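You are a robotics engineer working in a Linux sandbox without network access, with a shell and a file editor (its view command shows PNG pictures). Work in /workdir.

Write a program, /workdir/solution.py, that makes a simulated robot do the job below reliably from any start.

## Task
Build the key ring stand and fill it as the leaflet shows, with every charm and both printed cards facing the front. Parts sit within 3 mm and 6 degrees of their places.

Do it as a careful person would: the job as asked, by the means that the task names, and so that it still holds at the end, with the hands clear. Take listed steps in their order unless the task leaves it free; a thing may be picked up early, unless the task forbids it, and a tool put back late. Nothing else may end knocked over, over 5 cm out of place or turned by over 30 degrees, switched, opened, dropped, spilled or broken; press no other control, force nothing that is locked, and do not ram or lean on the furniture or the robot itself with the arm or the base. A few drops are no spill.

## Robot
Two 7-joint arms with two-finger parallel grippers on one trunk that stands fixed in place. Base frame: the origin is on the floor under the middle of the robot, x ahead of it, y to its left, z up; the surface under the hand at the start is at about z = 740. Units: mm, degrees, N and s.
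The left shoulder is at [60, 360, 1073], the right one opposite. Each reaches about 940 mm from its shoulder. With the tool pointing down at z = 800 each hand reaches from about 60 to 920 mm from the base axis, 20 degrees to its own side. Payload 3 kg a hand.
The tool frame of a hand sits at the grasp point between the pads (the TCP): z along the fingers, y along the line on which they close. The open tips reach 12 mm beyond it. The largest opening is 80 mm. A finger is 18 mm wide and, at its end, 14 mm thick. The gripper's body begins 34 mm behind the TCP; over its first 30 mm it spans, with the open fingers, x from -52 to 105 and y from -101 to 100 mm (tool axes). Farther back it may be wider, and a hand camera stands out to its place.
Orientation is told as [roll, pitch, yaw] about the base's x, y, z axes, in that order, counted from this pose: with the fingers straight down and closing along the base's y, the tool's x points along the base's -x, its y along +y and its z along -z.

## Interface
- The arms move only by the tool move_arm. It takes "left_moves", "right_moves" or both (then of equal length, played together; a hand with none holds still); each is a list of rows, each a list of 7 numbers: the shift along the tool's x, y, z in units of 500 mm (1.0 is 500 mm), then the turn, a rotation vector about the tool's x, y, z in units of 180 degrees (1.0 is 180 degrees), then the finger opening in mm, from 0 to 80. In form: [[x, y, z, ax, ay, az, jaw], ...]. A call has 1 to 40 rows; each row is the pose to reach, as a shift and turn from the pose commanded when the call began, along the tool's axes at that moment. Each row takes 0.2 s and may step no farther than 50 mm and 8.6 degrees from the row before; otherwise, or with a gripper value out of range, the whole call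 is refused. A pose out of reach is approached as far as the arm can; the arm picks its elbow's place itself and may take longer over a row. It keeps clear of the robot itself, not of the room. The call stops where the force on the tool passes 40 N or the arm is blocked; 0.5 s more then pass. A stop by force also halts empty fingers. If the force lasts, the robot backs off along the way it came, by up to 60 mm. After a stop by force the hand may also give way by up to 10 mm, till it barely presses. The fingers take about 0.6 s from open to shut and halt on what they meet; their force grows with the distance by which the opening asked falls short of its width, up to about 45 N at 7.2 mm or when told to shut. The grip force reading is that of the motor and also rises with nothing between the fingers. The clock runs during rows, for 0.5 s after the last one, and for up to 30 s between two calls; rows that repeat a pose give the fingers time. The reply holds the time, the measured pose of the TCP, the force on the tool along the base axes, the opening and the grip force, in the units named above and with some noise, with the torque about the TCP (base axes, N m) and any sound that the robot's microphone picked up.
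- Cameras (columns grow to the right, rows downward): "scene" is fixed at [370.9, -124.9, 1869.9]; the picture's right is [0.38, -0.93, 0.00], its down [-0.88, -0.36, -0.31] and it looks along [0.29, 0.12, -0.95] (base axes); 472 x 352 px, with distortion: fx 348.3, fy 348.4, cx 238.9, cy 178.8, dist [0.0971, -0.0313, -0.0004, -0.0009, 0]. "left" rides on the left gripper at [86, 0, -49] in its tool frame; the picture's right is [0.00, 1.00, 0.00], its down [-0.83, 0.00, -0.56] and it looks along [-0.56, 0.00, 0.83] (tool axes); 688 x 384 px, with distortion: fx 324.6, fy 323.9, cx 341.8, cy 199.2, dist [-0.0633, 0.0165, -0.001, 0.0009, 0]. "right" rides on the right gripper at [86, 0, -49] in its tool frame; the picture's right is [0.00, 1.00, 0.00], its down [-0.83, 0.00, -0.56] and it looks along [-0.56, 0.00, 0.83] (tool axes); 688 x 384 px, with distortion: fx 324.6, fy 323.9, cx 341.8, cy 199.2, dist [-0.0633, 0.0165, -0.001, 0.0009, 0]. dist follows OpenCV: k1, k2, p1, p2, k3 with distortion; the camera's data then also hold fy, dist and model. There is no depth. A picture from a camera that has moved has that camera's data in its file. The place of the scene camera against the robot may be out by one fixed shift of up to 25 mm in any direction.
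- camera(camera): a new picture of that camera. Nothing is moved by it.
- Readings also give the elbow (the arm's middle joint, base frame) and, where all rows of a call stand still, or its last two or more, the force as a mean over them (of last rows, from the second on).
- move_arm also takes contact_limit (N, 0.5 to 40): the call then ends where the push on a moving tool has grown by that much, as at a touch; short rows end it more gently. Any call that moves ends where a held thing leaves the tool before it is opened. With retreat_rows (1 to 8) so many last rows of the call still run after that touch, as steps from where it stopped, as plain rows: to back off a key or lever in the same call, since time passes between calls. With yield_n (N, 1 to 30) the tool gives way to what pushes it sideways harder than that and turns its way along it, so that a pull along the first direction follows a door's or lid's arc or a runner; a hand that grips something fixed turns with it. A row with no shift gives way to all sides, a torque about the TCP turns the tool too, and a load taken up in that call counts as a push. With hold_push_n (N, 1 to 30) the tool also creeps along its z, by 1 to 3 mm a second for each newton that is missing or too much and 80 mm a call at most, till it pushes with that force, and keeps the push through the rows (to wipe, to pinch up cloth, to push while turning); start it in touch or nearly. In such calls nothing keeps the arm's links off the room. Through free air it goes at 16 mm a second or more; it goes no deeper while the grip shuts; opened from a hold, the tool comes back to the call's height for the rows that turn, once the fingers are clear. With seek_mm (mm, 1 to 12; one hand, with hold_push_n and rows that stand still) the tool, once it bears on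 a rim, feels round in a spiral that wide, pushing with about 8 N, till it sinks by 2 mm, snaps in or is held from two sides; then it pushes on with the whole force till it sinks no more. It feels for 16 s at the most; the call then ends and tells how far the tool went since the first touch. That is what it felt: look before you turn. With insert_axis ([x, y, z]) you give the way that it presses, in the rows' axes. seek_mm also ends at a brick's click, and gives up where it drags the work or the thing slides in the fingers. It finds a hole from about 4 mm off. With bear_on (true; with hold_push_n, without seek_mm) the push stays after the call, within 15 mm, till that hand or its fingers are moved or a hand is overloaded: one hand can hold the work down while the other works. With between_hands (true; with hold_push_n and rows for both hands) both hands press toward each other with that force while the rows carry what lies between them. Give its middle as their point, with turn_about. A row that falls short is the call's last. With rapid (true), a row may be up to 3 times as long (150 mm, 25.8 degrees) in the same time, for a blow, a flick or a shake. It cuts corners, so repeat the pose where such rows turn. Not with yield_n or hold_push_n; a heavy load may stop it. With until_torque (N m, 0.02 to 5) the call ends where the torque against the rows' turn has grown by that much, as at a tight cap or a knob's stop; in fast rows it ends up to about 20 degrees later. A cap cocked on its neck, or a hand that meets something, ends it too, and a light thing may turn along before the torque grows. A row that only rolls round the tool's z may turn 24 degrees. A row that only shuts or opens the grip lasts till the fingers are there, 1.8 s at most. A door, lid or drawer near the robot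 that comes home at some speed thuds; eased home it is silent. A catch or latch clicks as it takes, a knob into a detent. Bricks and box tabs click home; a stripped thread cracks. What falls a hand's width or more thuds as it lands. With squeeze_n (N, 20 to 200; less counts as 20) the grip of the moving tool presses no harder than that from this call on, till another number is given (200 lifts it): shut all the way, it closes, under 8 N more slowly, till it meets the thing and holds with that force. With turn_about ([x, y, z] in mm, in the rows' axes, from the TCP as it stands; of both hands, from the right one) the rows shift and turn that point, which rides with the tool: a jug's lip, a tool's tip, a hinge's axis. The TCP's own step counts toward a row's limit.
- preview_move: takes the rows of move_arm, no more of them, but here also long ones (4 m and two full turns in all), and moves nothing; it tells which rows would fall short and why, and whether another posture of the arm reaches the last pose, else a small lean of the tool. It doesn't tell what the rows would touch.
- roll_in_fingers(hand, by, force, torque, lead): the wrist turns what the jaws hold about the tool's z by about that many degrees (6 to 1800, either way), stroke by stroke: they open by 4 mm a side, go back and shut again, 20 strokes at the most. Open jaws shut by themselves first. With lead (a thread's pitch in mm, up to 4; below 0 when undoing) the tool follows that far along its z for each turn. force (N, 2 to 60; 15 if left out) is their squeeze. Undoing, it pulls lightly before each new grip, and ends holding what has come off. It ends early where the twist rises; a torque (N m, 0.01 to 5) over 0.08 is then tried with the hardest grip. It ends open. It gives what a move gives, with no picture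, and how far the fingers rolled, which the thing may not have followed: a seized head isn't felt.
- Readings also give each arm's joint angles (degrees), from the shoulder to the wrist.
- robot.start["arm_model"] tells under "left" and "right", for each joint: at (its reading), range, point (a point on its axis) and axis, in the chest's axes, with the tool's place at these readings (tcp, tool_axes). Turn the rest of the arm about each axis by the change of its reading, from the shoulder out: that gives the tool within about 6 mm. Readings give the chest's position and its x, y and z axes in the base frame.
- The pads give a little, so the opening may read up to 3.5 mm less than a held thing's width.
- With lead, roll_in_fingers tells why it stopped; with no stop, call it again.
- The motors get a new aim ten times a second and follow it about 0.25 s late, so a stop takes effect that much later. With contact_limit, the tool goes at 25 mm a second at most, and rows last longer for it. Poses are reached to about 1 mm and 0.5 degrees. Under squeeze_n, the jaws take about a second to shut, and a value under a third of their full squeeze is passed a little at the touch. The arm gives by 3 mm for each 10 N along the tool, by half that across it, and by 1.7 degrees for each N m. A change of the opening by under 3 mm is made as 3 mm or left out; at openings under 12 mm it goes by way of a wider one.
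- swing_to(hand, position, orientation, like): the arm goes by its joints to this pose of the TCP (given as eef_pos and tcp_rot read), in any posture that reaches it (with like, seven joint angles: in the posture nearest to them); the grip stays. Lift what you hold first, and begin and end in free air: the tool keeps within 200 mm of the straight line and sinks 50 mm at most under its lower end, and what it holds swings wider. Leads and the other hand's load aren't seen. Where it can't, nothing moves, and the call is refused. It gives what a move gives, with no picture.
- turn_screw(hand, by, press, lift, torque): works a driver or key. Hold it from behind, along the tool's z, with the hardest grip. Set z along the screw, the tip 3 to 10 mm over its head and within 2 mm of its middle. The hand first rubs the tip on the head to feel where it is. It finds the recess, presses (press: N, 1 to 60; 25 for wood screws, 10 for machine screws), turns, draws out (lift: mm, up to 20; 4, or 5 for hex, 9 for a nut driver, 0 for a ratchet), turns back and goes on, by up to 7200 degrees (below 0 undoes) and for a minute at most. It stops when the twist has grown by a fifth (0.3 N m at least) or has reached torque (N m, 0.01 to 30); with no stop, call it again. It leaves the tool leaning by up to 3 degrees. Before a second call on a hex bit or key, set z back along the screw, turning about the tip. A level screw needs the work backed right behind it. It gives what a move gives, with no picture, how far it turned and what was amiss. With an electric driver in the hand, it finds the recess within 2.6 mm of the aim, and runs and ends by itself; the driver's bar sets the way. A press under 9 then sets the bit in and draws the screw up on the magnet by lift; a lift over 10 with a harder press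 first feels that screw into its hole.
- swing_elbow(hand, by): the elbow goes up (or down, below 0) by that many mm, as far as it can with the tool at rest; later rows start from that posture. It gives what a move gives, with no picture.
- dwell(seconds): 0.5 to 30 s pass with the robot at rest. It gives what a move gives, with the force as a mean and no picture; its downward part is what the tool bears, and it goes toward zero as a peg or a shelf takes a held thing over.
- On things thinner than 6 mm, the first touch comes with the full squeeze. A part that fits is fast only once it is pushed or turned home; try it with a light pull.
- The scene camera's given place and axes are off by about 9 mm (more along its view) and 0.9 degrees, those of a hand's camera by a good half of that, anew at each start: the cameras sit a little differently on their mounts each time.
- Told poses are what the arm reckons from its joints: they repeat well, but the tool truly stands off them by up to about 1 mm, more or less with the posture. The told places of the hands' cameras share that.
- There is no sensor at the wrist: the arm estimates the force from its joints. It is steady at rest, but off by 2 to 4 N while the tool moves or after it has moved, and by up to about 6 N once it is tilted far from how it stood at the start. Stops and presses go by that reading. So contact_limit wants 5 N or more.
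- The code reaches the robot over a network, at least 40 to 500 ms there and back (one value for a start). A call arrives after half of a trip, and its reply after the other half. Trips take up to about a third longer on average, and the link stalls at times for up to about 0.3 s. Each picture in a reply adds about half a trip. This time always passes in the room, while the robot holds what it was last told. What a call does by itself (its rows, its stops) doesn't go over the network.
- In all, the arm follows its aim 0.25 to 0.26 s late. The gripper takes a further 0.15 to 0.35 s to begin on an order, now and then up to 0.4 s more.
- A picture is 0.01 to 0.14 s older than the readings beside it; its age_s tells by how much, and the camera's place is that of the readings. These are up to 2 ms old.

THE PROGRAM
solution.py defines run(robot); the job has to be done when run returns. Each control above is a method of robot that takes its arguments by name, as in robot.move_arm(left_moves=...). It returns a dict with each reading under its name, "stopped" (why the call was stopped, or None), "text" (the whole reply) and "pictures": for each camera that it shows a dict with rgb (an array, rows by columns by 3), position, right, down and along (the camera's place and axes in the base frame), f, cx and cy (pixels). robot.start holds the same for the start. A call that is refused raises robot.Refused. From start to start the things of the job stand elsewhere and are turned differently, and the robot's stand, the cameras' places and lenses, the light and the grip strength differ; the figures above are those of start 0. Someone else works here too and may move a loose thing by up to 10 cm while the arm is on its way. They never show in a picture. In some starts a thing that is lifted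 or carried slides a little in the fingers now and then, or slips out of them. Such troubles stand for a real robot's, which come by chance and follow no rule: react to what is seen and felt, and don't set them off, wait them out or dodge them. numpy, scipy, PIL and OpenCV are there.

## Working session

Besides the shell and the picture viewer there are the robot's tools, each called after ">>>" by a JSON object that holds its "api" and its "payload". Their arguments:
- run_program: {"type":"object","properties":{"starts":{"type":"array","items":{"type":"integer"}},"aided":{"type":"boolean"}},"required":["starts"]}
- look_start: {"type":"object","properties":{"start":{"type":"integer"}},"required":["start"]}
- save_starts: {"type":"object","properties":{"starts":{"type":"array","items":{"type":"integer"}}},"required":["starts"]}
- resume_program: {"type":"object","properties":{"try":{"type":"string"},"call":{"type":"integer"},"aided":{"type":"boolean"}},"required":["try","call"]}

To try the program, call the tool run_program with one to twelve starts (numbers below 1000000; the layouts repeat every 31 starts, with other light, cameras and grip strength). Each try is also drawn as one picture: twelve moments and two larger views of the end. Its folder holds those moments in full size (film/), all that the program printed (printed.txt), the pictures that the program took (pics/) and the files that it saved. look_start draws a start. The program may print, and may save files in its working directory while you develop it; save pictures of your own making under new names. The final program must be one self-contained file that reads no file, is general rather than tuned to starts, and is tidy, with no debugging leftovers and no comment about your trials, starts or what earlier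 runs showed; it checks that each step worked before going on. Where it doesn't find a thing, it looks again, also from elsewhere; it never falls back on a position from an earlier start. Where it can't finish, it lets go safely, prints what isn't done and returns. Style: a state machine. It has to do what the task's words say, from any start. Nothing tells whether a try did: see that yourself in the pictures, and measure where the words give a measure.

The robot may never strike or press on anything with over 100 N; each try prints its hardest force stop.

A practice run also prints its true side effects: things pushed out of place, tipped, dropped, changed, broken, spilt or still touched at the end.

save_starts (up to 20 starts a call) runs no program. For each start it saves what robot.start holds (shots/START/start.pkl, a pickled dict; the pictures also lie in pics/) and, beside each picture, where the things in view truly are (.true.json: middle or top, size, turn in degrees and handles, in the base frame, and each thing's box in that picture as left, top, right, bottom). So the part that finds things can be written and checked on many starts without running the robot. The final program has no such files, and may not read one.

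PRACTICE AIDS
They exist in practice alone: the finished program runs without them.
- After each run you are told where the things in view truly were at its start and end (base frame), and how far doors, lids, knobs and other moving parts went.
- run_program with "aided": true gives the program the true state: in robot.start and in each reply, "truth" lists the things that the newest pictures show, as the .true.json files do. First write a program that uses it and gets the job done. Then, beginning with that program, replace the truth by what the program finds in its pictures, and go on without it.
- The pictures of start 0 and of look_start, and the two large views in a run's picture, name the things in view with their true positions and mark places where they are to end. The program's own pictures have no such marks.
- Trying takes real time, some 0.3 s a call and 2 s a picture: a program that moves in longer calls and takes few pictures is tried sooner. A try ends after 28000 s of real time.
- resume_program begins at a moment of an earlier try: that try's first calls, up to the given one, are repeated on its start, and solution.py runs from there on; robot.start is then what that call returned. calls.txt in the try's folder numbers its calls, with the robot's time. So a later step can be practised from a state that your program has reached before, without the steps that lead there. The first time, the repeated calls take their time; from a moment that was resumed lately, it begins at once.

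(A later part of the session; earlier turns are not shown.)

```bash
cd /workdir; cat src/g_plans.py
```

```text
# ------------------------------------------------------------------------------------ planning

CARD_LEAN = 3.2                # key rings tip forward in their slots under the weight of the charm
HOVER = 16.0                   # height over the rim of a seat from which it is looked at
BITES = (7.0, 11.0)            # how far the finger tips may reach onto a fallen part
MEETING = pose(620, 0, 1110)   # where one hand takes a part from the other
STAND_OFF = 90.0               # how far from there each hand waits
STAND_AT = np.array([660.0, 0.0])
RACK_TO_WALL, RACK_TO_EDGE = 305.0, 157.5     # the wall on the left, and the board's front edge


@dataclass(eq=False)
class Seat:
    """A place in the stand: the name of the part that belongs there, and what it sits on."""
    label: str
    wants: str
    local: np.ndarray
    host: "Seat" = None
    depth: float = SEAT_DEPTH
    drop: float = 0.0          # the last stretch, where the hand has no room and the part slides down alone
    by_way_of: "Seat" = None   # where the part can be set down to be gripped anew
    after: tuple = ()          # the seats that are to be filled first
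    part: Part = None

    @property
    def pose(self):
        return self.local if self.host is None else self.host.part.pose @ self.local


def leaflet(base):
    """The seats in the leaflet's order.

    The hand needs the room over the rows behind the one that it fills, and the sign leaves the inner
    back slots open from the side only; the outer slots of the middle row serve to change the grip.
    """
    def chained(first, seats):
        for earlier, later in itertools.pairwise([first, *((seat,) for seat in seats)]):
            later[0].after = earlier
        return seats

    floor = Seat("base", "base", None, part=base)
    uprights = (*(Seat(f"{name} side", "side", pose(0, y), floor) for name, y in (("right", -85), ("left", 85))),
                Seat("post", "post", pose(82, 0, -2), floor, depth=SEAT_DEPTH + 2))
    rails = [Seat(f"rail {row + 1}", "rail", pose(x, 0, top + 24), floor, depth=9) for row, (x, top) in enumerate(STEPS)]
    sign, price = Seat("sign", "sign", pose(z=176), uprights[2]), Seat("price card", "price card", pose(-88), floor, drop=6)
    rings = []
    for inner, outer in (("red", "white"), ("blue", "yellow")):
        half = [Seat(f"{colour} key ring in row {row + 1}", colour, pose(0, COLUMNS[colour]), rails[row])
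                for row, colour in ((0, outer), (0, inner), (1, inner), (2, inner), (2, outer), (1, outer))]
        for seat in half[2:5]:
            seat.by_way_of = half[5]
        rings += chained((price,), half)
    return [*uprights, *chained(uprights, [*rails, sign, price]), *sorted(rings, key=lambda seat: seat.host is not rails[0])]


@dataclass(eq=False)
class Grip:
    """A pose of the tool in a part's frame, the width of what it closes on, and how awkward it is."""
    pose: np.ndarray
    width: float
    cost: float


@dataclass
class Handling:
    """How a kind of part is held: as it is set in, and by which boxes, across which axes, when it has fallen."""
    shape: Shape
    thickness: float
    openings: tuple            # the usual one first
    poses: list                # of the tool, each with its cost
    holds: list
    turns: tuple = (0,)        # turns about z that leave it the same
    circles: tuple = (1.0, 1.7, 2.5)     # radii in which it is led round on a rim that it has met

    @cached_property
    def grips(self):
        return [Grip(place, self.thickness, cost) for place, cost in self.poses]

    @cached_property
    def free_grips(self):
        """All the grips on its holds that keep the hand clear of the rest of it."""
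        itself, grips = Solids([(np.eye(4), self.shape.bulk)]), []
        for corners, axis in self.holds:
            width, found = np.ptp(corners[:, axis]), list(grips_round(corners, axis))
            clear = np.min([room(itself, [backed_off(place, by) for place, _ in found], width + 3) for by in (0, 20)], 0)
            grips += [Grip(place, width, 4 * (1 - share) + np.linalg.norm(place[:3, 3] - self.shape.middle) / 60)
                      for (place, share), clearance in zip(found, clear) if clearance > 1.4]
        return grips


def grips_round(corners, axis):
    """Poses of the tool that close across one axis of a box, each with the share of the pads that lies on it."""
    half, closing = np.ptp(corners, axis=0) / 2, np.eye(3)[axis]
    pads = grid_probes(0, np.linspace(-8, 8, 7), [0], np.linspace(-6.5, 11.5, 10))[:, :3]
    for angle in range(0, 360, 15):
        frame = frame_of(corners.mean(0), closing, np.roll(closing, 1)) @ pose(pitch=angle)
        x, z = frame[:3, 0], frame[:3, 2]
        span = np.abs(x) @ half
        for aside, bite in itertools.product(np.linspace(-span, span, 2 * int(span / 10) + 3)[1:-1], BITES):
            entry = np.max(-(half + np.sign(z) * aside * x) / (np.abs(z) + 1e-9))
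            place = frame @ pose(aside, 0, entry + bite - 12)
            share = (np.abs(apply(place, pads) - corners.mean(0)) < half).all(1).mean()
            if share > 0.25:
                yield from ((place @ pose(yaw=turn), share) for turn in (0, 180))


def edge_grips(offsets, z):
    """Grips from above across a part's x, at these distances from its middle, the camera either way."""
    return [(tool(0, way * offset, z, yaw=yaw), cost + (0.3 if way * yaw > 0 else 0))
            for offset, cost in offsets for way in ((1, -1) if offset else (1,)) for yaw in (-90, 90)]


def leaning_grips(*variants):
    """Grips across a part's x with the wrist toward either end of it and the camera on top."""
    return [(tool(0, way * offset, z, pitch=lean, yaw=way * 90), cost)
            for offset, z, lean, cost in variants for way in (1, -1)]


HANDLING = {handling.shape: handling for handling in (
    Handling(SIDE, 9, (24,), [(tool(-2, 0, 40, pitch=-lean) @ pose(yaw=turn), abs(lean) / 10 + turn / 180)
                              for lean in (0, 10, 20, 30, -10) for turn in (0, 180)],
             [*((corners, 1) for corners in SIDE.boxes[:4]), (box((24, 68), 4.5, (44, 70)), 0),
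              (box((-26, -8), 4.5, (-SEAT_DEPTH, 42)), 2), (box((-74, -56), 4.5, (0, 14)), 2)]),
    Handling(POST, 16, (30,), [(tool(0, -25, 168, pitch=lean, yaw=90), abs(lean) / 10) for lean in (0, -10, -20, -30, 10)],
             [(POST.boxes[0], 0), (POST.boxes[0], 1), (POST.boxes[1], 0), (POST.boxes[1], 2)],
             turns=(0, 180), circles=(3.0, 4.5, 6.0)),
    Handling(RAIL, 26, (38, 31), [(grip, cost + extra) for z, extra in ((-6, 0), (1, 2)) for grip, cost
                                  in edge_grips([(0, 0), (30, 0.5), (55, 1), (80, 1.5), (104, 2), (112, 4)], z)],
             [(RAIL.boxes[0], 0), (RAIL.boxes[0], 2)], turns=(0, 180)),
    Handling(SIGN, 2, (14,), edge_grips([(0, 0), (20, 0.5), (40, 1)], 42)
             + leaning_grips((20, 40, 15, 1.5), (10, 40, 32, 2.5)), [(SIGN.boxes[0], 0)]),
    Handling(PRICE_CARD, 2, (14,), edge_grips([(0, 0), (15, 1)], 29)
             + leaning_grips((15, 27, 15, 1.5), (18, 25, 30, 2.5)), [(PRICE_CARD.boxes[0], 0)]),
    Handling(KEY_RING, 2, (14,), edge_grips([(0, 0), (11, 0.5)], 52.5) + leaning_grips((27, 39, 70, 2)),
             [(KEY_RING.boxes[0], 0), (KEY_RING.bulk[1], 1)]))}


@dataclass
class Plan:
    """One errand: an arm takes a part by a grip, then sets it in a seat or drags its carrier along."""
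    arm: Arm
    part: Part
    grip: Grip
    opening: float
    turn: float = 0.0
    seat: Seat = None
    drag: list = None
    attempts: int = 0

    @property
    def handling(self):
        return HANDLING[self.part.shape]

    @property
    def hold(self):
        """The pose of the tool in the part's frame as it is before the turn."""
        return pose(yaw=self.turn) @ self.grip.pose

    @property
    def taking(self):
        return self.part.upright @ self.hold

    @property
    def key(self):
        return self.arm, self.part, self.grip, self.turn

    def stations(self):
        """The poses that the hand has to reach with open and with shut fingers."""
        opened, shut = [], []
        if not self.part.held:
            opened += [backed_off(self.taking, by) for by in (0, 15, 30)]
            shut += [raised(self.taking, SEAT_DEPTH + HOVER)]
        if self.seat:
            seated = raised(self.seat.pose @ self.grip.pose, self.seat.drop)
            opened += [seated, backed_off(seated, 15)]
            shut += [raised(seated, self.seat.depth + HOVER)]
        return opened, shut


def backed_off(target, by):
    return target @ pose(z=-by)


def obstacles(parts, *without):
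    edge = next((part.pose[0, 3] for part in parts if part.shape is RACK), 700) - RACK_TO_EDGE
    floor = [box((500, 1100), 700, (700, TABLE_Z)), box((edge - 5, edge + BOARD_DEPTH + 40), 700, (700, BOARD_Z))]
    return Solids([(np.eye(4), floor)] + [(part.pose, part.shape.bulk) for part in parts
                                          if not any(part.rides_on(other) for other in without)])


def room(solids, targets, gap, load=()):
    """The clearance of the hand, and of the (pose in the hand, boxes) of its load, at each pose."""
    bodies = [(np.eye(4), hand_boxes(gap)), *load]
    hands = Solids([(target @ local, boxes) for target in targets for local, boxes in bodies])
    return hands.clearances(solids).reshape(len(targets), -1).min(1)


def merit(clearance, margin, cost):
    """How good a plan is; minus infinity where it cannot be done."""
    if clearance < 1.5 or margin < 3:
        return -np.inf
    return min(clearance, 6) + min(margin, 18) / 4 - cost


def best_plan(parts, options, failed):
    """The best of the (plan, cost) options that can be done, or None; those that have failed come last."""
    best, best_merit, solids = None, -np.inf, cache(lambda part: obstacles(parts, part))
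    for plan, cost in options:
        opened, shut = plan.stations()
        margin = min(plan.arm.margin(target) for target in opened + shut)
        cost += np.linalg.norm(opened[0][:2, 3] - plan.arm.shoulder[:2]) / 1000 + 5 * failed.count(plan.key)
        if merit(np.inf, margin, cost) > best_merit:
            clearance = min(*room(solids(plan.part), opened, plan.opening), *room(solids(plan.part), shut, plan.grip.width))
            if merit(clearance, margin, cost) > best_merit:
                best, best_merit = plan, merit(clearance, margin, cost)
    return best


def transfers(arms, offered, seats):
    """The options for bringing one of the offered parts into one of the seats by a usual grip."""
    for part in offered:
        handling = HANDLING[part.shape]
        for arm, seat, (rank, opening), turn, grip in itertools.product(
                arms, seats, enumerate(handling.openings), handling.turns, handling.grips):
            yield Plan(arm, part, grip, opening, turn, seat), grip.cost + 5 * rank


def pick_ups(arms, parts, part):
    """The options for taking a fallen part by any grip at all."""
    solids = obstacles(parts, part)
    for grip in HANDLING[part.shape].free_grips:
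        taking = part.pose @ grip.pose
        if taking[2, 2] < -0.2 and room(solids, [taking], grip.width + 5)[0] > 1.5:
            for arm, (spare, cost) in itertools.product(arms, ((12, 0), (6, 1))):
                yield Plan(arm, part, grip, grip.width + spare), grip.cost + cost + tilt(taking @ DOWNWARD) / 45


def settings(plan, seats):
    """The options for setting a held part in by the grip that it is held with, if that is like a usual one."""
    held = inv(plan.part.pose) @ plan.arm.pose
    for seat, turn in itertools.product(seats, plan.handling.turns):
        grip = Grip(pose(yaw=-turn) @ held, plan.grip.width, 0)
        unlike = min(angle_between(grip.pose, usual.pose) for usual in plan.handling.grips)
        if unlike < 32:
            yield Plan(plan.arm, plan.part, grip, plan.handling.openings[0], turn, seat), unlike / 10


def leaves_room(hold, opening, other):
    """The clearance between a hand that comes or goes at this pose and the other plan's hand."""
    others = Solids([(other.hold, hand_boxes(gap)) for gap in (other.grip.width, other.opening)])
    return room(others, [backed_off(hold, by) for by in (0, 25, 50)], opening).min()


def plan_hand_over(giving, arms, parts, seats, failed):
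    """The other hand's grip on a held part: one to set it in with, or else one that leaves room for that."""
    def apart(plan):
        return min(leaves_room(plan.hold, plan.opening, giving), leaves_room(giving.hold, giving.opening, plan))

    part, taker = giving.part, next(arm for arm in arms if arm is not giving.arm)
    options = [(plan, cost + 40 / apart(plan)) for plan, cost in transfers([taker], [part], seats) if apart(plan) > 8]
    direct = best_plan(parts, options, failed)
    final = direct or best_plan(parts, transfers(arms, [part], seats), failed)
    if direct or not final:
        return direct
    best, best_merit = None, -np.inf
    for grip in giving.handling.free_grips:
        plan = Plan(taker, part, grip, grip.width + 12)
        cost = grip.cost + 5 * failed.count(plan.key)
        if 6 - cost > best_merit:
            value = merit(min(apart(plan), leaves_room(plan.hold, plan.opening, final)) / 5, 3, cost + 0.75)
            best, best_merit = (plan, value) if value > best_merit else (best, best_merit)
    return best


def meetings(giving, taking):
    """Poses of a part in which both hands can hold it, each from its own side; the easiest first."""
    left, right = sorted((giving, taking), key=lambda plan: -plan.arm.sign)
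    wrists, middle = [backed_off(plan.hold, WRIST_BEHIND)[:3, 3] for plan in (left, right)], (left.hold + right.hold)[:3, 3] / 2
    between = frame_of(middle, wrists[0] - wrists[1], (wrists[0] + wrists[1]) / 2 - middle + [1e-3, 2e-3, 3e-3])
    found = []
    for pitch, yaw in itertools.product(range(-180, 180, 20), (0, -20, 20)):
        place = MEETING @ pose(yaw=yaw) @ pose(pitch=pitch) @ inv(between)
        hands = [(plan.arm, place @ backed_off(plan.hold, by)) for plan in (left, right) for by in (0, STAND_OFF)]
        if all(arm.margin(hand) > 10 and hand[0, 2] > -0.3 and hand[2, 2] < 0.3 for arm, hand in hands):
            found.append((sum(hand[2, 2] - hand[0, 2] for arm, hand in hands) + abs(yaw) / 40, place, hands))
    for _, place, hands in sorted(found, key=lambda entry: entry[0]):
        postures = [arm.posture(hand) for arm, hand in hands]
        if all(posture is not None and posture[5] > 20 for posture in postures):
            yield place


def plan_drag(arms, parts, handles, ways):
    """The grip on one of the handles with which their carrier gets farthest along one of the ways."""
    best, best_merit = None, -np.inf
    for part, way in itertools.product(handles, ways):
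        handling, carrier = HANDLING[part.shape], part.root
        opening = handling.openings[0]
        standing, passed = obstacles(parts, part), obstacles(parts, carrier)
        for arm, grip in itertools.product(arms, handling.grips):
            taking = part.upright @ grip.pose
            targets = [place @ inv(carrier.pose) @ taking for place in way]
            able = np.array([arm.margin(target) for target in targets]) > 5
            able &= np.abs(np.diff([arm.wrist_angle(target) for target in [taking, *targets]])) < 90
            count = np.cumprod(able).sum()
            if count and arm.margin(taking) > 5:
                count = np.cumprod(room(passed, targets[:count], opening) > 5).sum()
                value = merit(room(standing, [taking], opening)[0], arm.margin(backed_off(taking, 30)), grip.cost)
                value -= len(way) - count + 10 * (count < len(way))
                if count and value > best_merit:
                    best, best_merit = Plan(arm, part, grip, opening, drag=way[:count]), value
    return best


def level_way(*stations):
    """Level poses a short step apart through stations of (x, y, yaw)."""
    way = []
    for start, end in itertools.pairwise(np.array(stations, float)):
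        count = int(np.ceil(max(np.linalg.norm(end[:2] - start[:2]) / 10, abs(end[2] - start[2]) / 4)))
        way += [pose(x, y, DECK_Z, yaw=yaw) for x, y, yaw in np.linspace(start, end, count + 1)[1:]]
    return way


def crowding(base, parts, places, wanted):
    """For each place of the base, how badly it falls short of the wanted distance from other things."""
    others = Solids([(part.pose, part.shape.bulk) for part in parts if not part.rides_on(base)])
    return np.maximum(wanted - Solids([(place, BASE.boxes) for place in places]).clearances(others), 0) ** 2


def overhang(rack, places):
    """For each place of the base, how far its feet come too near the front or back edge of the board."""
    feet = np.array([apply(place, BASE_FEET)[:, 0] for place in places]) - rack.pose[0, 3] + RACK_TO_EDGE
    return np.maximum(np.maximum(10 - feet, feet - BOARD_DEPTH + 10).max(1), 0)


def building_site(base, rack, parts, arm):
    """A free spot for the base, facing the robot, where the arm that brings the key rings reaches all of it."""
    spots = np.array(list(itertools.product(STAND_AT[0] + np.arange(0, 90, 5.0), np.arange(-110, 40, 5.0))))
    places = [pose(x, y, DECK_Z) for x, y in spots]
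    farthest = tool(0, COLUMNS["white"] - 11, 140, yaw=-90)
    shortfall = np.maximum([15 - arm.margin(place @ farthest) for place in places], 0)
    cost = crowding(base, parts, places, 22) / 3 + np.linalg.norm((spots - STAND_AT) * [1.5, 1], axis=1)
    return spots[(cost + 5 * shortfall + 3 * overhang(rack, places)).argmin()]


def ways_to_site(base, rack, parts, site):
    """The clearest way there: slide to a spot, turn on it, slide on; either way round if that is close."""
    def trouble(places):
        return crowding(base, parts, places, 10) + overhang(rack, places) ** 2

    start, yaw = base.pose[:2, 3], heading(base.pose)
    spots = [start, site, *itertools.product(np.arange(680, 800, 10.0), np.arange(-110, 50, 8.0))]
    options = []
    for first in [yaw] + ([yaw - 360 * np.sign(yaw)] if abs(yaw) > 150 else []):
        turns = [pose(z=DECK_Z, yaw=angle) for angle in np.linspace(first, 0, 16)]
        turning = trouble([pose(*spot) @ turn for spot in spots for turn in turns])
        detours = [np.linalg.norm(spot - start) + np.linalg.norm(spot - site) for spot in np.array(spots)]
        promising = np.argsort(turning.reshape(len(spots), -1).sum(1) + detours)[:8]
        ways = [level_way((*start, first), (*spots[k], first), (*spots[k], 0), (*site, 0)) for k in promising]
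        options.append(min(ways, key=lambda way: trouble(way).sum() + 5 * len(way)))
    return options


def plan_route(arm, parts, goal, gap):
    """Legs that take the hand and its load to the goal over everything, no higher than need be."""
    held = [part for part in parts if part.rides_on(arm)]
    load = [(inv(arm.pose) @ part.pose, part.shape.bulk) for part in held]
    solids, start = obstacles(parts, arm), arm.aim
    ends = room(solids, [start, goal], gap, load)
    best, best_slack = None, -np.inf
    for rise in (None, 0, 20, 40, 65, 90, 120, 150, 185, 220, 260):
        corners = [] if rise is None else [
            arm.within_reach(raised(end, max(start[2, 3], goal[2, 3]) + rise - end[2, 3])) for end in (start, goal)]
        samples = [target for a, b in itertools.pairwise([start, *corners, goal]) for target in arm.between(a, b, 12)]
        gone = np.array([[np.linalg.norm((target - end)[:3, 3]) for end in (start, goal)] for target in samples])
        needed = np.minimum((ends - 1.5 + 0.2 * np.maximum(gone - 20, 0)).min(1), 20)
        slack = (room(solids, samples, gap, load) - needed).min()
        if slack > best_slack + 0.5 or slack >= 0:
            best, best_slack = corners, slack
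        if slack >= 0:
            break
    corners = [corner for corner in best if min(np.linalg.norm(corner - end) for end in (start, goal)) > 0.5]
    return [(corner, FAST) for corner in corners] + [(goal, FAST)]
```

```bash
cd /workdir; sed -n 315,365p src/j_job.py; cat src/f_arms.py
```

```text
        yaw = heading(self.rack.pose)
        cards = sorted(self.family(self.rack)[1:], key=lambda card: abs(card.local[1, 3]) + card.local[0, 3] / 10)
        return plan_drag(self.arms, self.parts, cards[:2], [level_way((x, y, yaw), (x - 35, y, yaw))])

    def take(self):
        """Looks at the part from close by, grips it and, unless it is a handle, lifts it out."""
        plan = self.plan
        arm, part, planned = plan.arm, plan.part, plan.taking
        self.travel(arm, backed_off(planned, 30), jaw=plan.opening)
        picture = arm.look()
        if not self.measure(picture, part.root):
            return State.SEARCH
        if distance_between(plan.taking, planned) > 5 or angle_between(plan.taking, planned) > 3:
            return State.CHOOSE
        target = plan.taking
        firm = part if part.shape in (SIDE, POST, RAIL) else part.carrier
        if firm.carrier is not None:
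            target = self.seen_pose(picture, firm)[0] @ inv(firm.pose) @ target
        self.close_on(plan, target)
        if plan.drag:
            return State.HOIST if part.root is self.base and self.base_is_caught() else State.DRAG
        part.origin = self.place_of(part)
        self.book(plan, target)
        arm.move((raised(target, SEAT_DEPTH + HOVER), SLOW))
        return State.SET_IN

    def close_on(self, plan, target):
        arm, play = plan.arm, 1.35 + plan.part.fallen * plan.grip.width / 4
        arm.move((backed_off(target, 20), CAREFUL), (target, SLOW))
        arm.move(jaw=0)
        if arm.gap < EMPTY or abs(arm.gap + 0.65 - plan.grip.width) > play:
            raise Trouble(f"the fingers did not close on the {plan.part.name}")

    def book(self, plan, target):
        """From now on the part counts as held by the plan's arm, whose fingers have shut near the target."""
        local = inv(plan.grip.pose)
        local[[0, 2], 3] += (inv(plan.arm.pose) @ target)[[0, 2], 3]
        plan.arm.grasp.local = np.eye(4)
        plan.part.put(local, plan.arm.grasp)
        self.plan = replace(plan, turn=0)

    def place_of(self, part):
        """A seat that stands for the place where a part is now."""
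        label = f"{part.name} in its former place"
        if part.carrier is None:
            return Seat(label, part.name, levelled(part))
        return Seat(label, part.name, part.local @ tipped(-part.lean), Seat(label, "", None, part=part.carrier))

    def drag(self):
        """Slides a carrier over the board by the part that stands in it, a stretch at a time."""
        arm, carrier, way = self.plan.arm, self.plan.part.root, self.plan.drag
# ---------------------------------------------------------------------------------------- arms

FAST, CAREFUL, SLOW, CREEP = 45.0, 20.0, 8.0, 2.5     # mm a row
ROW_TURN = 8.0                                        # degrees a row
ARM_SPAN, WRIST_BEHIND, WRIST_ASIDE = 719.0, 207.0, 88.0
WRIST_RANGE = (-200.0, 110.0)
HAND_RADIUS = 106.0
REST_JOINTS = [0, -29, 0, 149, 0, 60, 0]


class Trouble(Exception):
    """Something did not go as planned; the state machine decides what comes next."""


class Stopped(Trouble):
    """A move was cut short."""


class Arm:
    """One arm: its readings, the pose it was last told, and what it can reach."""

    def __init__(self, robot, side):
        start = robot.start
        self.robot, self.side, self.sign = robot, side, 1 if side == "left" else -1
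        self.model = {key: np.array(value, float) for key, value in start["arm_model"][side].items()}
        self.chest = pose(*start["chest position"])
        self.shoulder = apply(self.chest, self.model["point"][1])
        self.read(start)
        self.aim, self.jaw = self.pose, float(np.clip(self.gap, 0, 80))
        self.mount = inv(self.pose) @ told_pose(start["pictures"][side])
        self.grasp = Part("grasp", None, np.eye(4), self)     # carries the held part as it slides
        self.rest = tool(440, 345 * self.sign, 1060)
        self.wall = 530.0                                     # y of the wall at the table's left end

    def read(self, reply):
        self.pose = tool(*reply[f"{self.side}_eef_pos"], *reply[f"{self.side}_tcp_rot"])
        self.gap = reply[f"{self.side}_finger_gap"]
        self.force = np.array(reply[f"{self.side}_wrist_force"])
        self.joints = reply[f"{self.side}_joint angles"]

    def fingers(self):
        """Where the fingers may block a view."""
        return self.pose, [corners + [[-1.5], [1.5]] for corners in hand_boxes(self.gap)[:6]]

    def look(self, *watched):
        """Lets the arms come to rest and takes a picture; later moves count from where they truly stand."""
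        reply = self.robot.dwell(seconds=0.5)
        for arm in (self, *watched):
            arm.read(reply)
            arm.aim = arm.pose
        return Picture(self.robot.camera(camera=self.side)["pictures"][self.side], self, watched)

    def posed(self, angles):
        """The pose of the tool and the place of the elbow at these joint angles."""
        model, frames = self.model, [self.chest]
        turns = Rotation.from_rotvec(model["axis"] * (angles - model["at"])[:, None], degrees=True).as_matrix()
        for turn, point in zip(turns, model["point"]):
            frames.append(frames[-1] @ np.r_[np.c_[turn, point - turn @ point], [[0, 0, 0, 1]]])
        return frames[-1] @ frame_of(model["tcp"], *model["tool_axes"][1:]), apply(frames[3], model["point"][3])

    def posture(self, target):
        """Joint angles that reach the pose with the elbow up and off the wall, or None."""
        def misfit(angles):
            hand, elbow = self.posed(angles)
            return np.r_[to_vector(inv(target) @ hand) * [1, 1, 1, 3, 3, 3],
                         max(self.sign * elbow[1] - 330, 0) / 20, (angles - REST_JOINTS)[:6] / 50]

        limits = self.model["range"].T + [[8], [-8]]
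        guess = np.clip([*REST_JOINTS[:6], self.wrist_angle(target)], limits[0] + 1, limits[1] - 1)
        result = least_squares(misfit, guess, bounds=limits, max_nfev=40, ftol=1e-3)
        return result.x if np.abs(result.fun[:7]).max() < 1.5 else None

    def swing(self, target):
        """Goes to the pose by the joints; tells whether there is such a way."""
        turns = Rotation.from_matrix((target @ DOWNWARD)[:3, :3]).as_euler("xyz", degrees=True)
        posture = self.posture(target)
        if posture is None:
            return False
        try:
            reply = self.robot.swing_to(hand=self.side, position=target[:3, 3].tolist(),
                                        orientation=turns.tolist(), like=posture.tolist())
        except self.robot.Refused:
            return False
        self.read(reply)
        self.aim = self.pose
        if reply["stopped"]:
            raise Stopped(reply["stopped"])
        return True

    def stretch_left(self, target):
        """By how many mm the arm could still stretch at this pose."""
        axis = target[:3, 2]
        away = target[:3, 3] - WRIST_BEHIND * axis - self.shoulder
        return ARM_SPAN - np.linalg.norm(away - WRIST_ASIDE * unit(away - (away @ axis) * axis))

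    def wrist_angle(self, target):
        """About what the last joint reads at this pose, with the elbow up."""
        forearm = unit(target[:3, 3] - WRIST_BEHIND * target[:3, 2] - self.shoulder) - [0, 0, 0.55]
        x, y, _ = forearm @ target[:3, :3]
        return wrapped(45 - self.sign * np.degrees(np.arctan2(y, -x))) - 45

    def margin(self, target):
        """The stretch that is left, or a negative number where the wrist would be at its stop or at the wall."""
        free = WRIST_RANGE[0] < self.wrist_angle(target) < WRIST_RANGE[1] and self.from_wall(target) > 0
        return self.stretch_left(target) if free else -100.0

    def from_wall(self, target):
        return self.wall - HAND_RADIUS - target[1, 3] + min(WRIST_BEHIND * target[1, 2], 0)

    def within_reach(self, target):
        """The pose itself, or one drawn toward the shoulder as far as is needed."""
        target = pose(y=min(self.from_wall(target), 0)) @ target
        inward = unit((self.shoulder - target[:3, 3]) * [1, 1, 0])
        while self.stretch_left(target) < 4 and (self.shoulder - target[:3, 3]) @ inward > 300:
            target = pose(*(3 * inward)) @ target
        return target

    def _coordinates(self, target):
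        """Place, lean and twist of a pose, with the twist counted the way that the wrist can turn."""
        hinge = np.cross([0, 0, -1], target[:3, 2])
        lean = unit(hinge) * np.degrees(np.arctan2(np.linalg.norm(hinge), -target[2, 2]))
        twist = heading(from_vector(np.r_[0, 0, 0, -lean]) @ target @ DOWNWARD)
        dx, dy, _ = target[:3, 3] - self.shoulder
        rough = np.degrees(np.arctan2(dy, dx)) + self.sign * self.wrist_angle(target)
        return np.r_[target[:3, 3], lean[:2], rough + wrapped(twist - rough)]

    def between(self, start, end, step):
        """Poses from start (not included) to end, a step apart, and half that at either end."""
        first, last = self._coordinates(start), self._coordinates(end)
        change = last - first
        if abs(wrapped(change[5])) < 40:
            change[5] = wrapped(change[5])
        turn = np.linalg.norm(change[3:5]) + abs(change[5])
        count = int(np.ceil(max(np.linalg.norm(change[:3]) / step, turn / ROW_TURN, 1e-3)))
        shares = np.r_[(np.arange(count) + 0.5) / count, 1] if count > 1 else [1]
        return [from_vector(np.r_[c[:5], 0]) @ tool(yaw=c[5]) for c in first + np.outer(shares, change)]

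    def path(self, *legs):
        """The rows' poses for legs of (goal, step)."""
        poses = [self.aim]
        for goal, step in legs:
            poses += self.between(poses[-1], goal, step)
        return poses[1:]

    def move(self, *legs, jaw=None):
        self.jaw = self.jaw if jaw is None else jaw
        drive({self: self.path(*legs) or [self.aim]})


def drive(paths):
    """Plays the arms' paths together, and raises Stopped where they are not followed to the end."""
    robot, length = next(iter(paths)).robot, max(map(len, paths.values()))
    for first in range(0, length, 40):
        moves, ends = {}, {}
        for arm, path in paths.items():
            targets = [path[min(k, len(path) - 1)] for k in range(first, min(first + 40, length))]
            steps = [to_vector(inv(arm.aim) @ target) / np.repeat([500, 180], 3) for target in targets]
            moves[f"{arm.side}_moves"] = [[*map(float, step), float(arm.jaw)] for step in steps]
            ends[arm] = targets[-1]
        reply = robot.move_arm(**moves)
        reason = reply["stopped"] or ("out of reach" if "out of reach" in reply["text"] else None)
        for arm in paths:
            arm.read(reply)
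            arm.aim = arm.pose if reason else ends[arm]
        if reason:
            raise Stopped(reason)
```

```bash
cd /workdir; cat src/c_vision.py src/e_stray.py
```

```text
# -------------------------------------------------------------------------------------- vision

def told_pose(data):
    """The pose of a camera as the robot tells it."""
    matrix = pose(*data["position"])
    axes = np.array([data["right"], data["down"], data["along"]], float).T
    matrix[:3, :3] = Rotation.from_matrix(axes).as_matrix()
    return matrix


class Picture:
    """A picture of a hand camera, placed by the arm's own readings and the camera's fitted mount."""

    def __init__(self, data, arm, watched=()):
        self.arm, self.hand = arm, arm.pose
        self.hands = [each.fingers() for each in (arm, *watched)]
        self.rgb = data["rgb"].astype(np.float32)
        self.focal = np.array([data["f"], data.get("fy", data["f"])])
        self.centre = np.array([data["cx"], data["cy"]])
        self.distortion = data.get("dist", np.zeros(5))
        smooth = cv2.GaussianBlur(self.rgb, (0, 0), 0.6)
        self.slopes = [cv2.Sobel(smooth, cv2.CV_32F, *order, scale=1 / 8) for order in ((1, 0), (0, 1))]

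    @property
    def camera(self):
        return self.hand @ self.arm.mount

    def project(self, points):
        """Pixel places of points, and whether they lie in the picture."""
        local = apply(inv(self.camera), points)
        depth = np.maximum(local[..., 2], 1.0)
        x, y = np.clip(local[..., 0] / depth, -3, 3), np.clip(local[..., 1] / depth, -3, 3)
        k1, k2, p1, p2, k3 = self.distortion
        r = x * x + y * y
        radial = 1 + r * (k1 + r * (k2 + r * k3))
        bent = np.stack([x * radial + 2 * p1 * x * y + p2 * (r + 2 * x * x),
                         y * radial + 2 * p2 * x * y + p1 * (r + 2 * y * y)], -1)
        pixels = bent * self.focal + self.centre
        size = np.array(self.rgb.shape[1::-1])
        return pixels, (local[..., 2] > 10) & ((pixels > 3) & (pixels < size - 4)).all(-1) & (r < 2)

    def rays(self, pixels):
        """The directions in which these pixels look."""
        lens = np.array([[self.focal[0], 0, self.centre[0]], [0, self.focal[1], self.centre[1]], [0, 0, 1]])
        flat = cv2.undistortPoints(pixels.reshape(-1, 1, 2).astype(float), lens, np.array(self.distortion, float))
        return unit(np.insert(flat.reshape(pixels.shape), 2, 1, axis=-1)) @ self.camera[:3, :3].T

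    @property
    def fingers_row(self):
        """The row of the picture at which the fingers begin."""
        return int(self.project(apply(self.hand, np.array([9.0, 0, 13])))[0][1])

    def occluders(self, parts):
        return Solids(self.hands + [(part.pose, part.shape.bulk) for part in parts])


def sample(image, pixels, method=cv2.INTER_LINEAR):
    pixels = pixels.astype(np.float32)
    return cv2.remap(image, pixels[..., 0], pixels[..., 1], method, borderMode=cv2.BORDER_REPLICATE)


class Edges:
    """The edge points of one part that a picture should show, and how they move in it."""

    def __init__(self, picture, part, occluders):
        self.picture, self.part = picture, part
        shape, frame, eye = part.shape, part.pose, picture.camera[:3, 3]
        sight = apply(inv(frame), eye) - shape.points
        scale = picture.focal[0] / np.linalg.norm(sight, axis=1)
        facing = np.einsum("nfk,nk->nf", shape.normals, unit(sight))
        wide_faces = (facing * shape.widths * scale[:, None] > 2.5).all(1)
        outline = (facing > 0).sum(1) == 1
        sideways = np.abs((unit(sight) * shape.along).sum(1)) < 0.96
        points = apply(frame, shape.points)
        keep = np.flatnonzero((outline | wide_faces) & sideways & picture.project(points)[1])
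        keep = keep[~occluders.hide(apply(frame, shape.lookouts[keep]), eye)]
        self.points, self.strand = points[keep], shape.strand[keep]
        self.trust = 2 / (1 + np.bincount(self.strand, minlength=1)[self.strand] / 8)   # one edge's points err alike
        self.pixels = picture.project(self.points)[0]
        motion = np.stack([picture.project(self.points + 0.01 * axis)[0] - self.pixels for axis in np.eye(3)], -1)
        self.tangent = unit(np.einsum("nik,nk->ni", motion, shape.along[keep] @ frame[:3, :3].T))
        self.normal = self.tangent[:, ::-1] * [1, -1]
        self.gradient = np.einsum("ni,nik->nk", self.normal, motion) / 0.01

    def jacobian(self, frame):
        """Pixels across the edge for each mm and degree of motion in the given frame."""
        turning = np.radians(np.cross(self.points - frame[:3, 3], self.gradient))
        return np.c_[self.gradient @ frame[:3, :3], turning @ frame[:3, :3]]

    def strength(self, offsets):
        """How strong a like-directed edge is at these offsets across each point, from 0 to 1."""
        if not len(self.points):
            return np.zeros((0, len(offsets)))
        pixels = self.pixels[:, None] + offsets[:, None] * self.normal[:, None]
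        du, dv = (sample(slope, pixels, cv2.INTER_CUBIC) for slope in self.picture.slopes)
        across, along = (np.linalg.norm(du * way[:, None, :1] + dv * way[:, None, 1:], axis=2)
                         for way in (self.normal, self.tangent))
        contrast = np.maximum(np.sqrt(np.maximum(across ** 2 - 2 * along ** 2, 0)) - 1.0, 0)
        return contrast / (contrast + 8.0)


def nearest_peaks(strength, offsets, expected, window):
    """For each point the offset and strength of the best edge near the expected offset."""
    before, here, after = strength[:, :-2], strength[:, 1:-1], strength[:, 2:]
    merit = np.where((here > before) & (here >= after), here, 0)
    merit = merit * np.exp(-0.5 * ((offsets[1:-1] - expected[:, None]) / window) ** 2)
    rows, best = np.arange(len(strength)), merit.argmax(1)
    a, b, c = before[rows, best], here[rows, best], after[rows, best]
    between = np.clip(0.5 * (a - c) / np.minimum(a - 2 * b + c, -1e-9), -0.5, 0.5)
    found = merit[rows, best] > 0.02
    return offsets[1 + best] + between * (offsets[1] - offsets[0]), np.where(found, b, 0)


def best_step(jacobian, strength, offsets):
    """Searches the whole range of doubt (one unit per unknown) for the step that meets most edges."""
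    random = np.random.default_rng(0)
    rows = random.permutation(len(jacobian))[:700]
    jacobian, strength = jacobian[rows], strength[rows]
    mean, spread = np.zeros(jacobian.shape[1]), np.eye(jacobian.shape[1])
    for blur in (4, 3, 3, 2, 2, 1, 1):
        steps = random.multivariate_normal(mean, spread, 1200)
        columns = np.rint((steps @ jacobian.T - offsets[0]) / (offsets[1] - offsets[0])).astype(int)
        met = gaussian_filter1d(strength, blur, axis=1)[np.arange(len(rows)), columns.clip(0, len(offsets) - 1)]
        elite = steps[np.argsort(0.2 * (steps ** 2).sum(1) - met.sum(1))[:30]]
        mean, spread = elite.mean(0), 2 * np.cov(elite.T) + 1e-4 * np.eye(len(mean))
    return elite[0]


def fit(pictures, parts, doubts, camera_doubt=None, search=True):
    """Moves parts, each with all that rides on it, until their edges lie on those of the pictures.

    doubts maps each free part to the likely error of its pose along and about its own axes. With
    camera_doubt the mount of the pictures' camera is fitted along with them.
    """
    arm, free = pictures[0].arm, list(doubts)
    priors = [part.local for part in free] + [arm.mount]
    scale = np.concatenate([*doubts.values(), np.zeros(6) if camera_doubt is None else camera_doubt])
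    total = np.zeros(len(scale))
    for searching in ([True] if search else []) + [False, False]:
        found, blocks = [], []
        for picture in pictures:
            occluders = picture.occluders(parts)
            for part in parts:
                if any(part.rides_on(mover) for mover in free):
                    edges = Edges(picture, part, occluders)
                    found.append(edges)
                    blocks.append(np.hstack([edges.jacobian(mover.pose) * part.rides_on(mover) for mover in free]
                                            + [-edges.jacobian(picture.camera)]))
        jacobian = np.vstack(blocks) * scale
        if len(jacobian) < 6:
            return
        reach = np.clip(3 * np.percentile(np.linalg.norm(jacobian, axis=1), 90), 6, 45) if searching else 6
        offsets = np.arange(-reach, reach, 0.5)
        strength = np.vstack([edges.strength(offsets) for edges in found])
        trust = np.concatenate([edges.trust for edges in found])
        step = best_step(jacobian, strength * trust[:, None], offsets) if searching else np.zeros(len(scale))
        for window in (2.0, 1.5, 1.0, 1.0):
            measured, weight = nearest_peaks(strength, offsets, jacobian @ step, window)
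            weight = trust * weight / (1 + (2 * (measured - jacobian @ step) / window) ** 2)
            normal = jacobian.T @ (jacobian * weight[:, None]) + np.eye(len(scale))
            step = np.linalg.solve(normal, jacobian.T @ (weight * measured) - total)
        total += step
        *locals_, arm.mount = (prior @ from_vector(change)
                               for prior, change in zip(priors, (total * scale).reshape(-1, 6)))
        for part, local in zip(free, locals_):
            part.local = local


def edge_hits(pictures, parts, wanted, play=0.0):
    """For each visible edge point of the wanted parts, whether it has an edge on it, give or take play mm."""
    offsets, hits = np.arange(-7, 7.1, 0.5), []
    for picture in pictures:
        occluders = picture.occluders(parts)
        for part in wanted:
            edges = Edges(picture, part, occluders)
            window = np.hypot(1, play * np.linalg.norm(edges.gradient, axis=1))
            measured, weight = nearest_peaks(edges.strength(offsets), offsets, 0 * window, window[:, None])
            hits.extend((np.abs(measured) < window) & (weight > 0.15))
    return np.array(hits)


def support(pictures, parts, wanted, play=0.0, fewest=10):
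    """The share of the wanted parts' visible edges that the pictures show."""
    hits = edge_hits(pictures, parts, wanted, play)
    return float(hits.mean()) if len(hits) >= fewest else 0.0


# -------------------------------------------------------------------- finding a thing that fell

class Traces:
    """The edges in a picture that no known part accounts for, as a field and as pairs of rays."""

    def __init__(self, picture, parts):
        self.picture, self.eye = picture, picture.camera[:3, 3]
        occluders, unknown = picture.occluders(parts), np.ones(picture.rgb.shape[:2], np.float32)
        for part in parts:
            for pixel in Edges(picture, part, occluders).pixels:
                cv2.circle(unknown, np.rint(pixel).astype(int).tolist(), 2, 0, -1)
        unknown[picture.fingers_row:] = 0
        du, dv = picture.slopes
        doubled = np.dstack([(du * du - dv * dv).sum(2), (2 * du * dv).sum(2)])     # twice the edge's angle
        contrast = np.maximum(np.sqrt(np.linalg.norm(doubled, axis=2)) - 1.0, 0)
        self.field = cv2.GaussianBlur(unit(doubled) * (unknown * contrast / (contrast + 5))[..., None], (0, 0), 1.3)
        detector = cv2.createLineSegmentDetector(cv2.LSD_REFINE_STD, 0.8, 0.6, 1.0)
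        segments = np.vstack([detector.detect(np.ascontiguousarray(picture.rgb[..., k], np.uint8))[0].reshape(-1, 2, 2)
                              for k in range(3)])
        segments = segments[np.linalg.norm(segments[:, 1] - segments[:, 0], axis=1) > 14]
        segments = segments[sample(unknown, np.linspace(segments[:, 0], segments[:, 1], 12)).mean(0) > 0.55]
        self.rays = picture.rays(segments)

    def evidence(self, points, along):
        """How plainly an edge in the given direction runs through each point of a table of points."""
        pixels, inside = self.picture.project(points)
        du, dv = np.moveaxis(unit(self.picture.project(points + 0.5 * along)[0] - pixels), -1, 0)
        field = np.concatenate([sample(self.field, pixels[k:k + 30000]) for k in range(0, len(pixels), 30000)])
        return inside * (field[..., 0] * (dv * dv - du * du) - field[..., 1] * 2 * du * dv)


def stray_lines(traces, region, count=80):
    """The ends of straight edges in the region that two pictures show and the others bear out."""
    lines, sources = [], []
    for first, second in itertools.permutations(traces, 2):
        planes = [unit(np.cross(trace.rays[:, 0], trace.rays[:, 1])) for trace in (first, second)]
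        depths = planes[1] @ (second.eye - first.eye) / (first.rays @ planes[1].T + 1e-12)
        ends = np.swapaxes(first.eye + depths[..., None] * first.rays[:, :, None], 1, 2)
        spans = (second.rays[:, 0] * second.rays[:, 1]).sum(1)
        valid = (np.einsum("abk,bek->abe", unit(ends.mean(2) - second.eye), second.rays) > spans[:, None]).all(2)
        valid &= ((ends > region[0]) & (ends < region[1])).all((2, 3)) & (np.abs(planes[0] @ planes[1].T) < 0.97)
        valid &= np.linalg.norm(ends[:, :, 1] - ends[:, :, 0], axis=2) > 15
        lines.extend(ends[valid])
        sources.extend((first, segment) for segment in np.nonzero(valid)[0])
    if not lines:
        return []
    lines, kept, used = np.array(lines), [], set()
    points, ways = np.linspace(lines[:, 0], lines[:, 1], 12, axis=1), unit(lines[:, 1:] - lines[:, :1])
    for index in np.argsort(-sum(np.maximum(trace.evidence(points, ways).mean(1), 0) ** 0.5 for trace in traces)):
        line = lines[index]
        if sources[index] not in used and len(kept) < count and all(
                np.abs(line - other[::way]).max() > 3 for other in kept for way in (1, -1)):
            kept.append(line)
        used.add(sources[index])
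    return kept


def line_frame(start, end):
    """A frame at the start of a line with its x along it."""
    hinge = np.cross([1, 0, 0], unit(end - start) + [0, 1e-6, 0])
    return from_vector(np.r_[start, unit(hinge) * np.degrees(np.arccos(unit(end - start)[0]))])


def swept_poses(shape, lines):
    """The poses in which an edge of the shape ends where one of the lines does, at every roll about it."""
    rolls, poses = np.array([pose(roll=angle) for angle in range(0, 360, 3)]), []
    for strand in np.flatnonzero(np.bincount(shape.strand) > 6):
        points = shape.points[shape.strand == strand]
        edge = points[[0, -1]] + np.outer([-1, 1], points[1] - points[0])
        for line, way, own_way in itertools.product(lines, (1, -1), (1, -1)):
            if 0.55 < np.linalg.norm(line[1] - line[0]) / np.linalg.norm(edge[1] - edge[0]) < 1.08:
                poses.extend(line_frame(*line[::way]) @ rolls @ inv(line_frame(*edge[::own_way])))
    return np.array(poses).reshape(-1, 4, 4)


def find_in_fingers(picture, parts, card):
    """Fits a held card that may have turned far between the pads; returns how well the picture bears it out."""
    grasp, results = card.carrier, []
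    before = grasp.local
    for turn in sorted(range(-96, 97, 12), key=abs):
        grasp.local = pose(z=6, pitch=turn) @ pose(z=-6) @ before
        fit([picture], parts, {grasp: [3, 0.4, 3, 0.2, 4, 0.2]})
        results.append((support([picture], parts, [card]), grasp.local))
        if results[-1][0] > 0.85:
            break
    quality, grasp.local = max(results, key=lambda result: result[0])
    return quality


def flips(shape):
    """The four ways round in which a card takes up the same room."""
    return [pose(*shape.middle) @ pose(roll=roll, yaw=yaw) @ pose(*-shape.middle) for roll in (0, 180) for yaw in (0, 180)]


def lettering(picture, parts, card):
    """For each way round: how many points of the card's line of print show ink, and how many are in view."""
    half_width, low, high = CARDS[card.shape]
    spots = grid_probes(0, [-1.2], np.linspace(-half_width, half_width, 40), np.linspace(low, high, 6))[:, :3]
    eye, occluders, counts = picture.camera[:3, 3], picture.occluders(parts), []
    contrast = np.linalg.norm(np.dstack(picture.slopes), axis=2) / (cv2.blur(picture.rgb.sum(2), (15, 15)) + 60)
    for flip in flips(card.shape):
        points = apply(card.pose @ flip, spots)
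        pixels, clear = picture.project(points)
        clear &= unit(points - eye) @ (card.pose @ flip)[:3, 0] > 0.35
        clear &= ~np.any([occluders.hide(apply(card.pose @ flip, spots + [0, y, z]), eye)
                          for y in (-2, 2) for z in (-2, 2)], axis=0)
        counts.append([(clear & (sample(contrast, pixels[None])[0] > 0.03)).sum(), clear.sum()])
    return np.array(counts)


def face_forward(card, counts):
    """Books a card as lying the way round that its lettering shows; a face out of view may or may not be printed."""
    options = [card.local @ flip for flip in flips(card.shape)]
    likely = (counts[:, 0] + 4) / (counts[:, 1] + 20) + [0.01 * option[2, 2] * card.fallen for option in options]
    card.local = options[likely.argmax()]


def lies_at_rest(part, others):
    """Whether a part touches something without lying inside it."""
    return (Solids([(part.pose, part.shape.bulk)]).clearances(obstacles(others)).min() < 4
            and not any(other.shape.contains(apply(inv(other.pose), part.middle)) for other in others))


def find_fallen(pictures, parts, part, region, expected):
    """Moves a part to the pose, of any tilt, in which the pictures show it; returns how well they do."""
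    shape, others = part.shape, [other for other in parts if other is not part]
    traces = [Traces(picture, others) for picture in pictures]
    guesses = np.concatenate([expected, swept_poses(shape, stray_lines(traces, region))])
    for count, keep in ((14, 3000), (120, 3000)):
        some = np.random.default_rng(0).permutation(len(shape.points))[:count]
        points, along = (vectors[some] @ np.swapaxes(guesses[:, :3, :3], 1, 2) for vectors in (shape.points, shape.along))
        points += guesses[:, None, :3, 3]
        scores = sum(trace.evidence(points, along).mean(1) for trace in traces) - 9 * (points[..., 2].min(1) < region[0, 2])
        guesses = guesses[np.argsort(-scores)[:keep]]
    distinct = list(expected)
    for guess in guesses:
        if len(distinct) < len(expected) + 6 and not any(shape.coincide(guess, other, 3) for other in distinct):
            distinct.append(guess)
    results = []
    for part.local in distinct:
        fit(pictures, parts, {part: [1.5, 1.5, 1.5, 2, 2, 2]})
        hits = edge_hits(pictures, parts, [part]) * lies_at_rest(part, others)
        results.append((hits.sum() - 0.5 * len(hits), hits.sum() / max(len(hits), 100), part.local))
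    _, quality, part.local = max(results, key=lambda result: result[0])
    return quality
```

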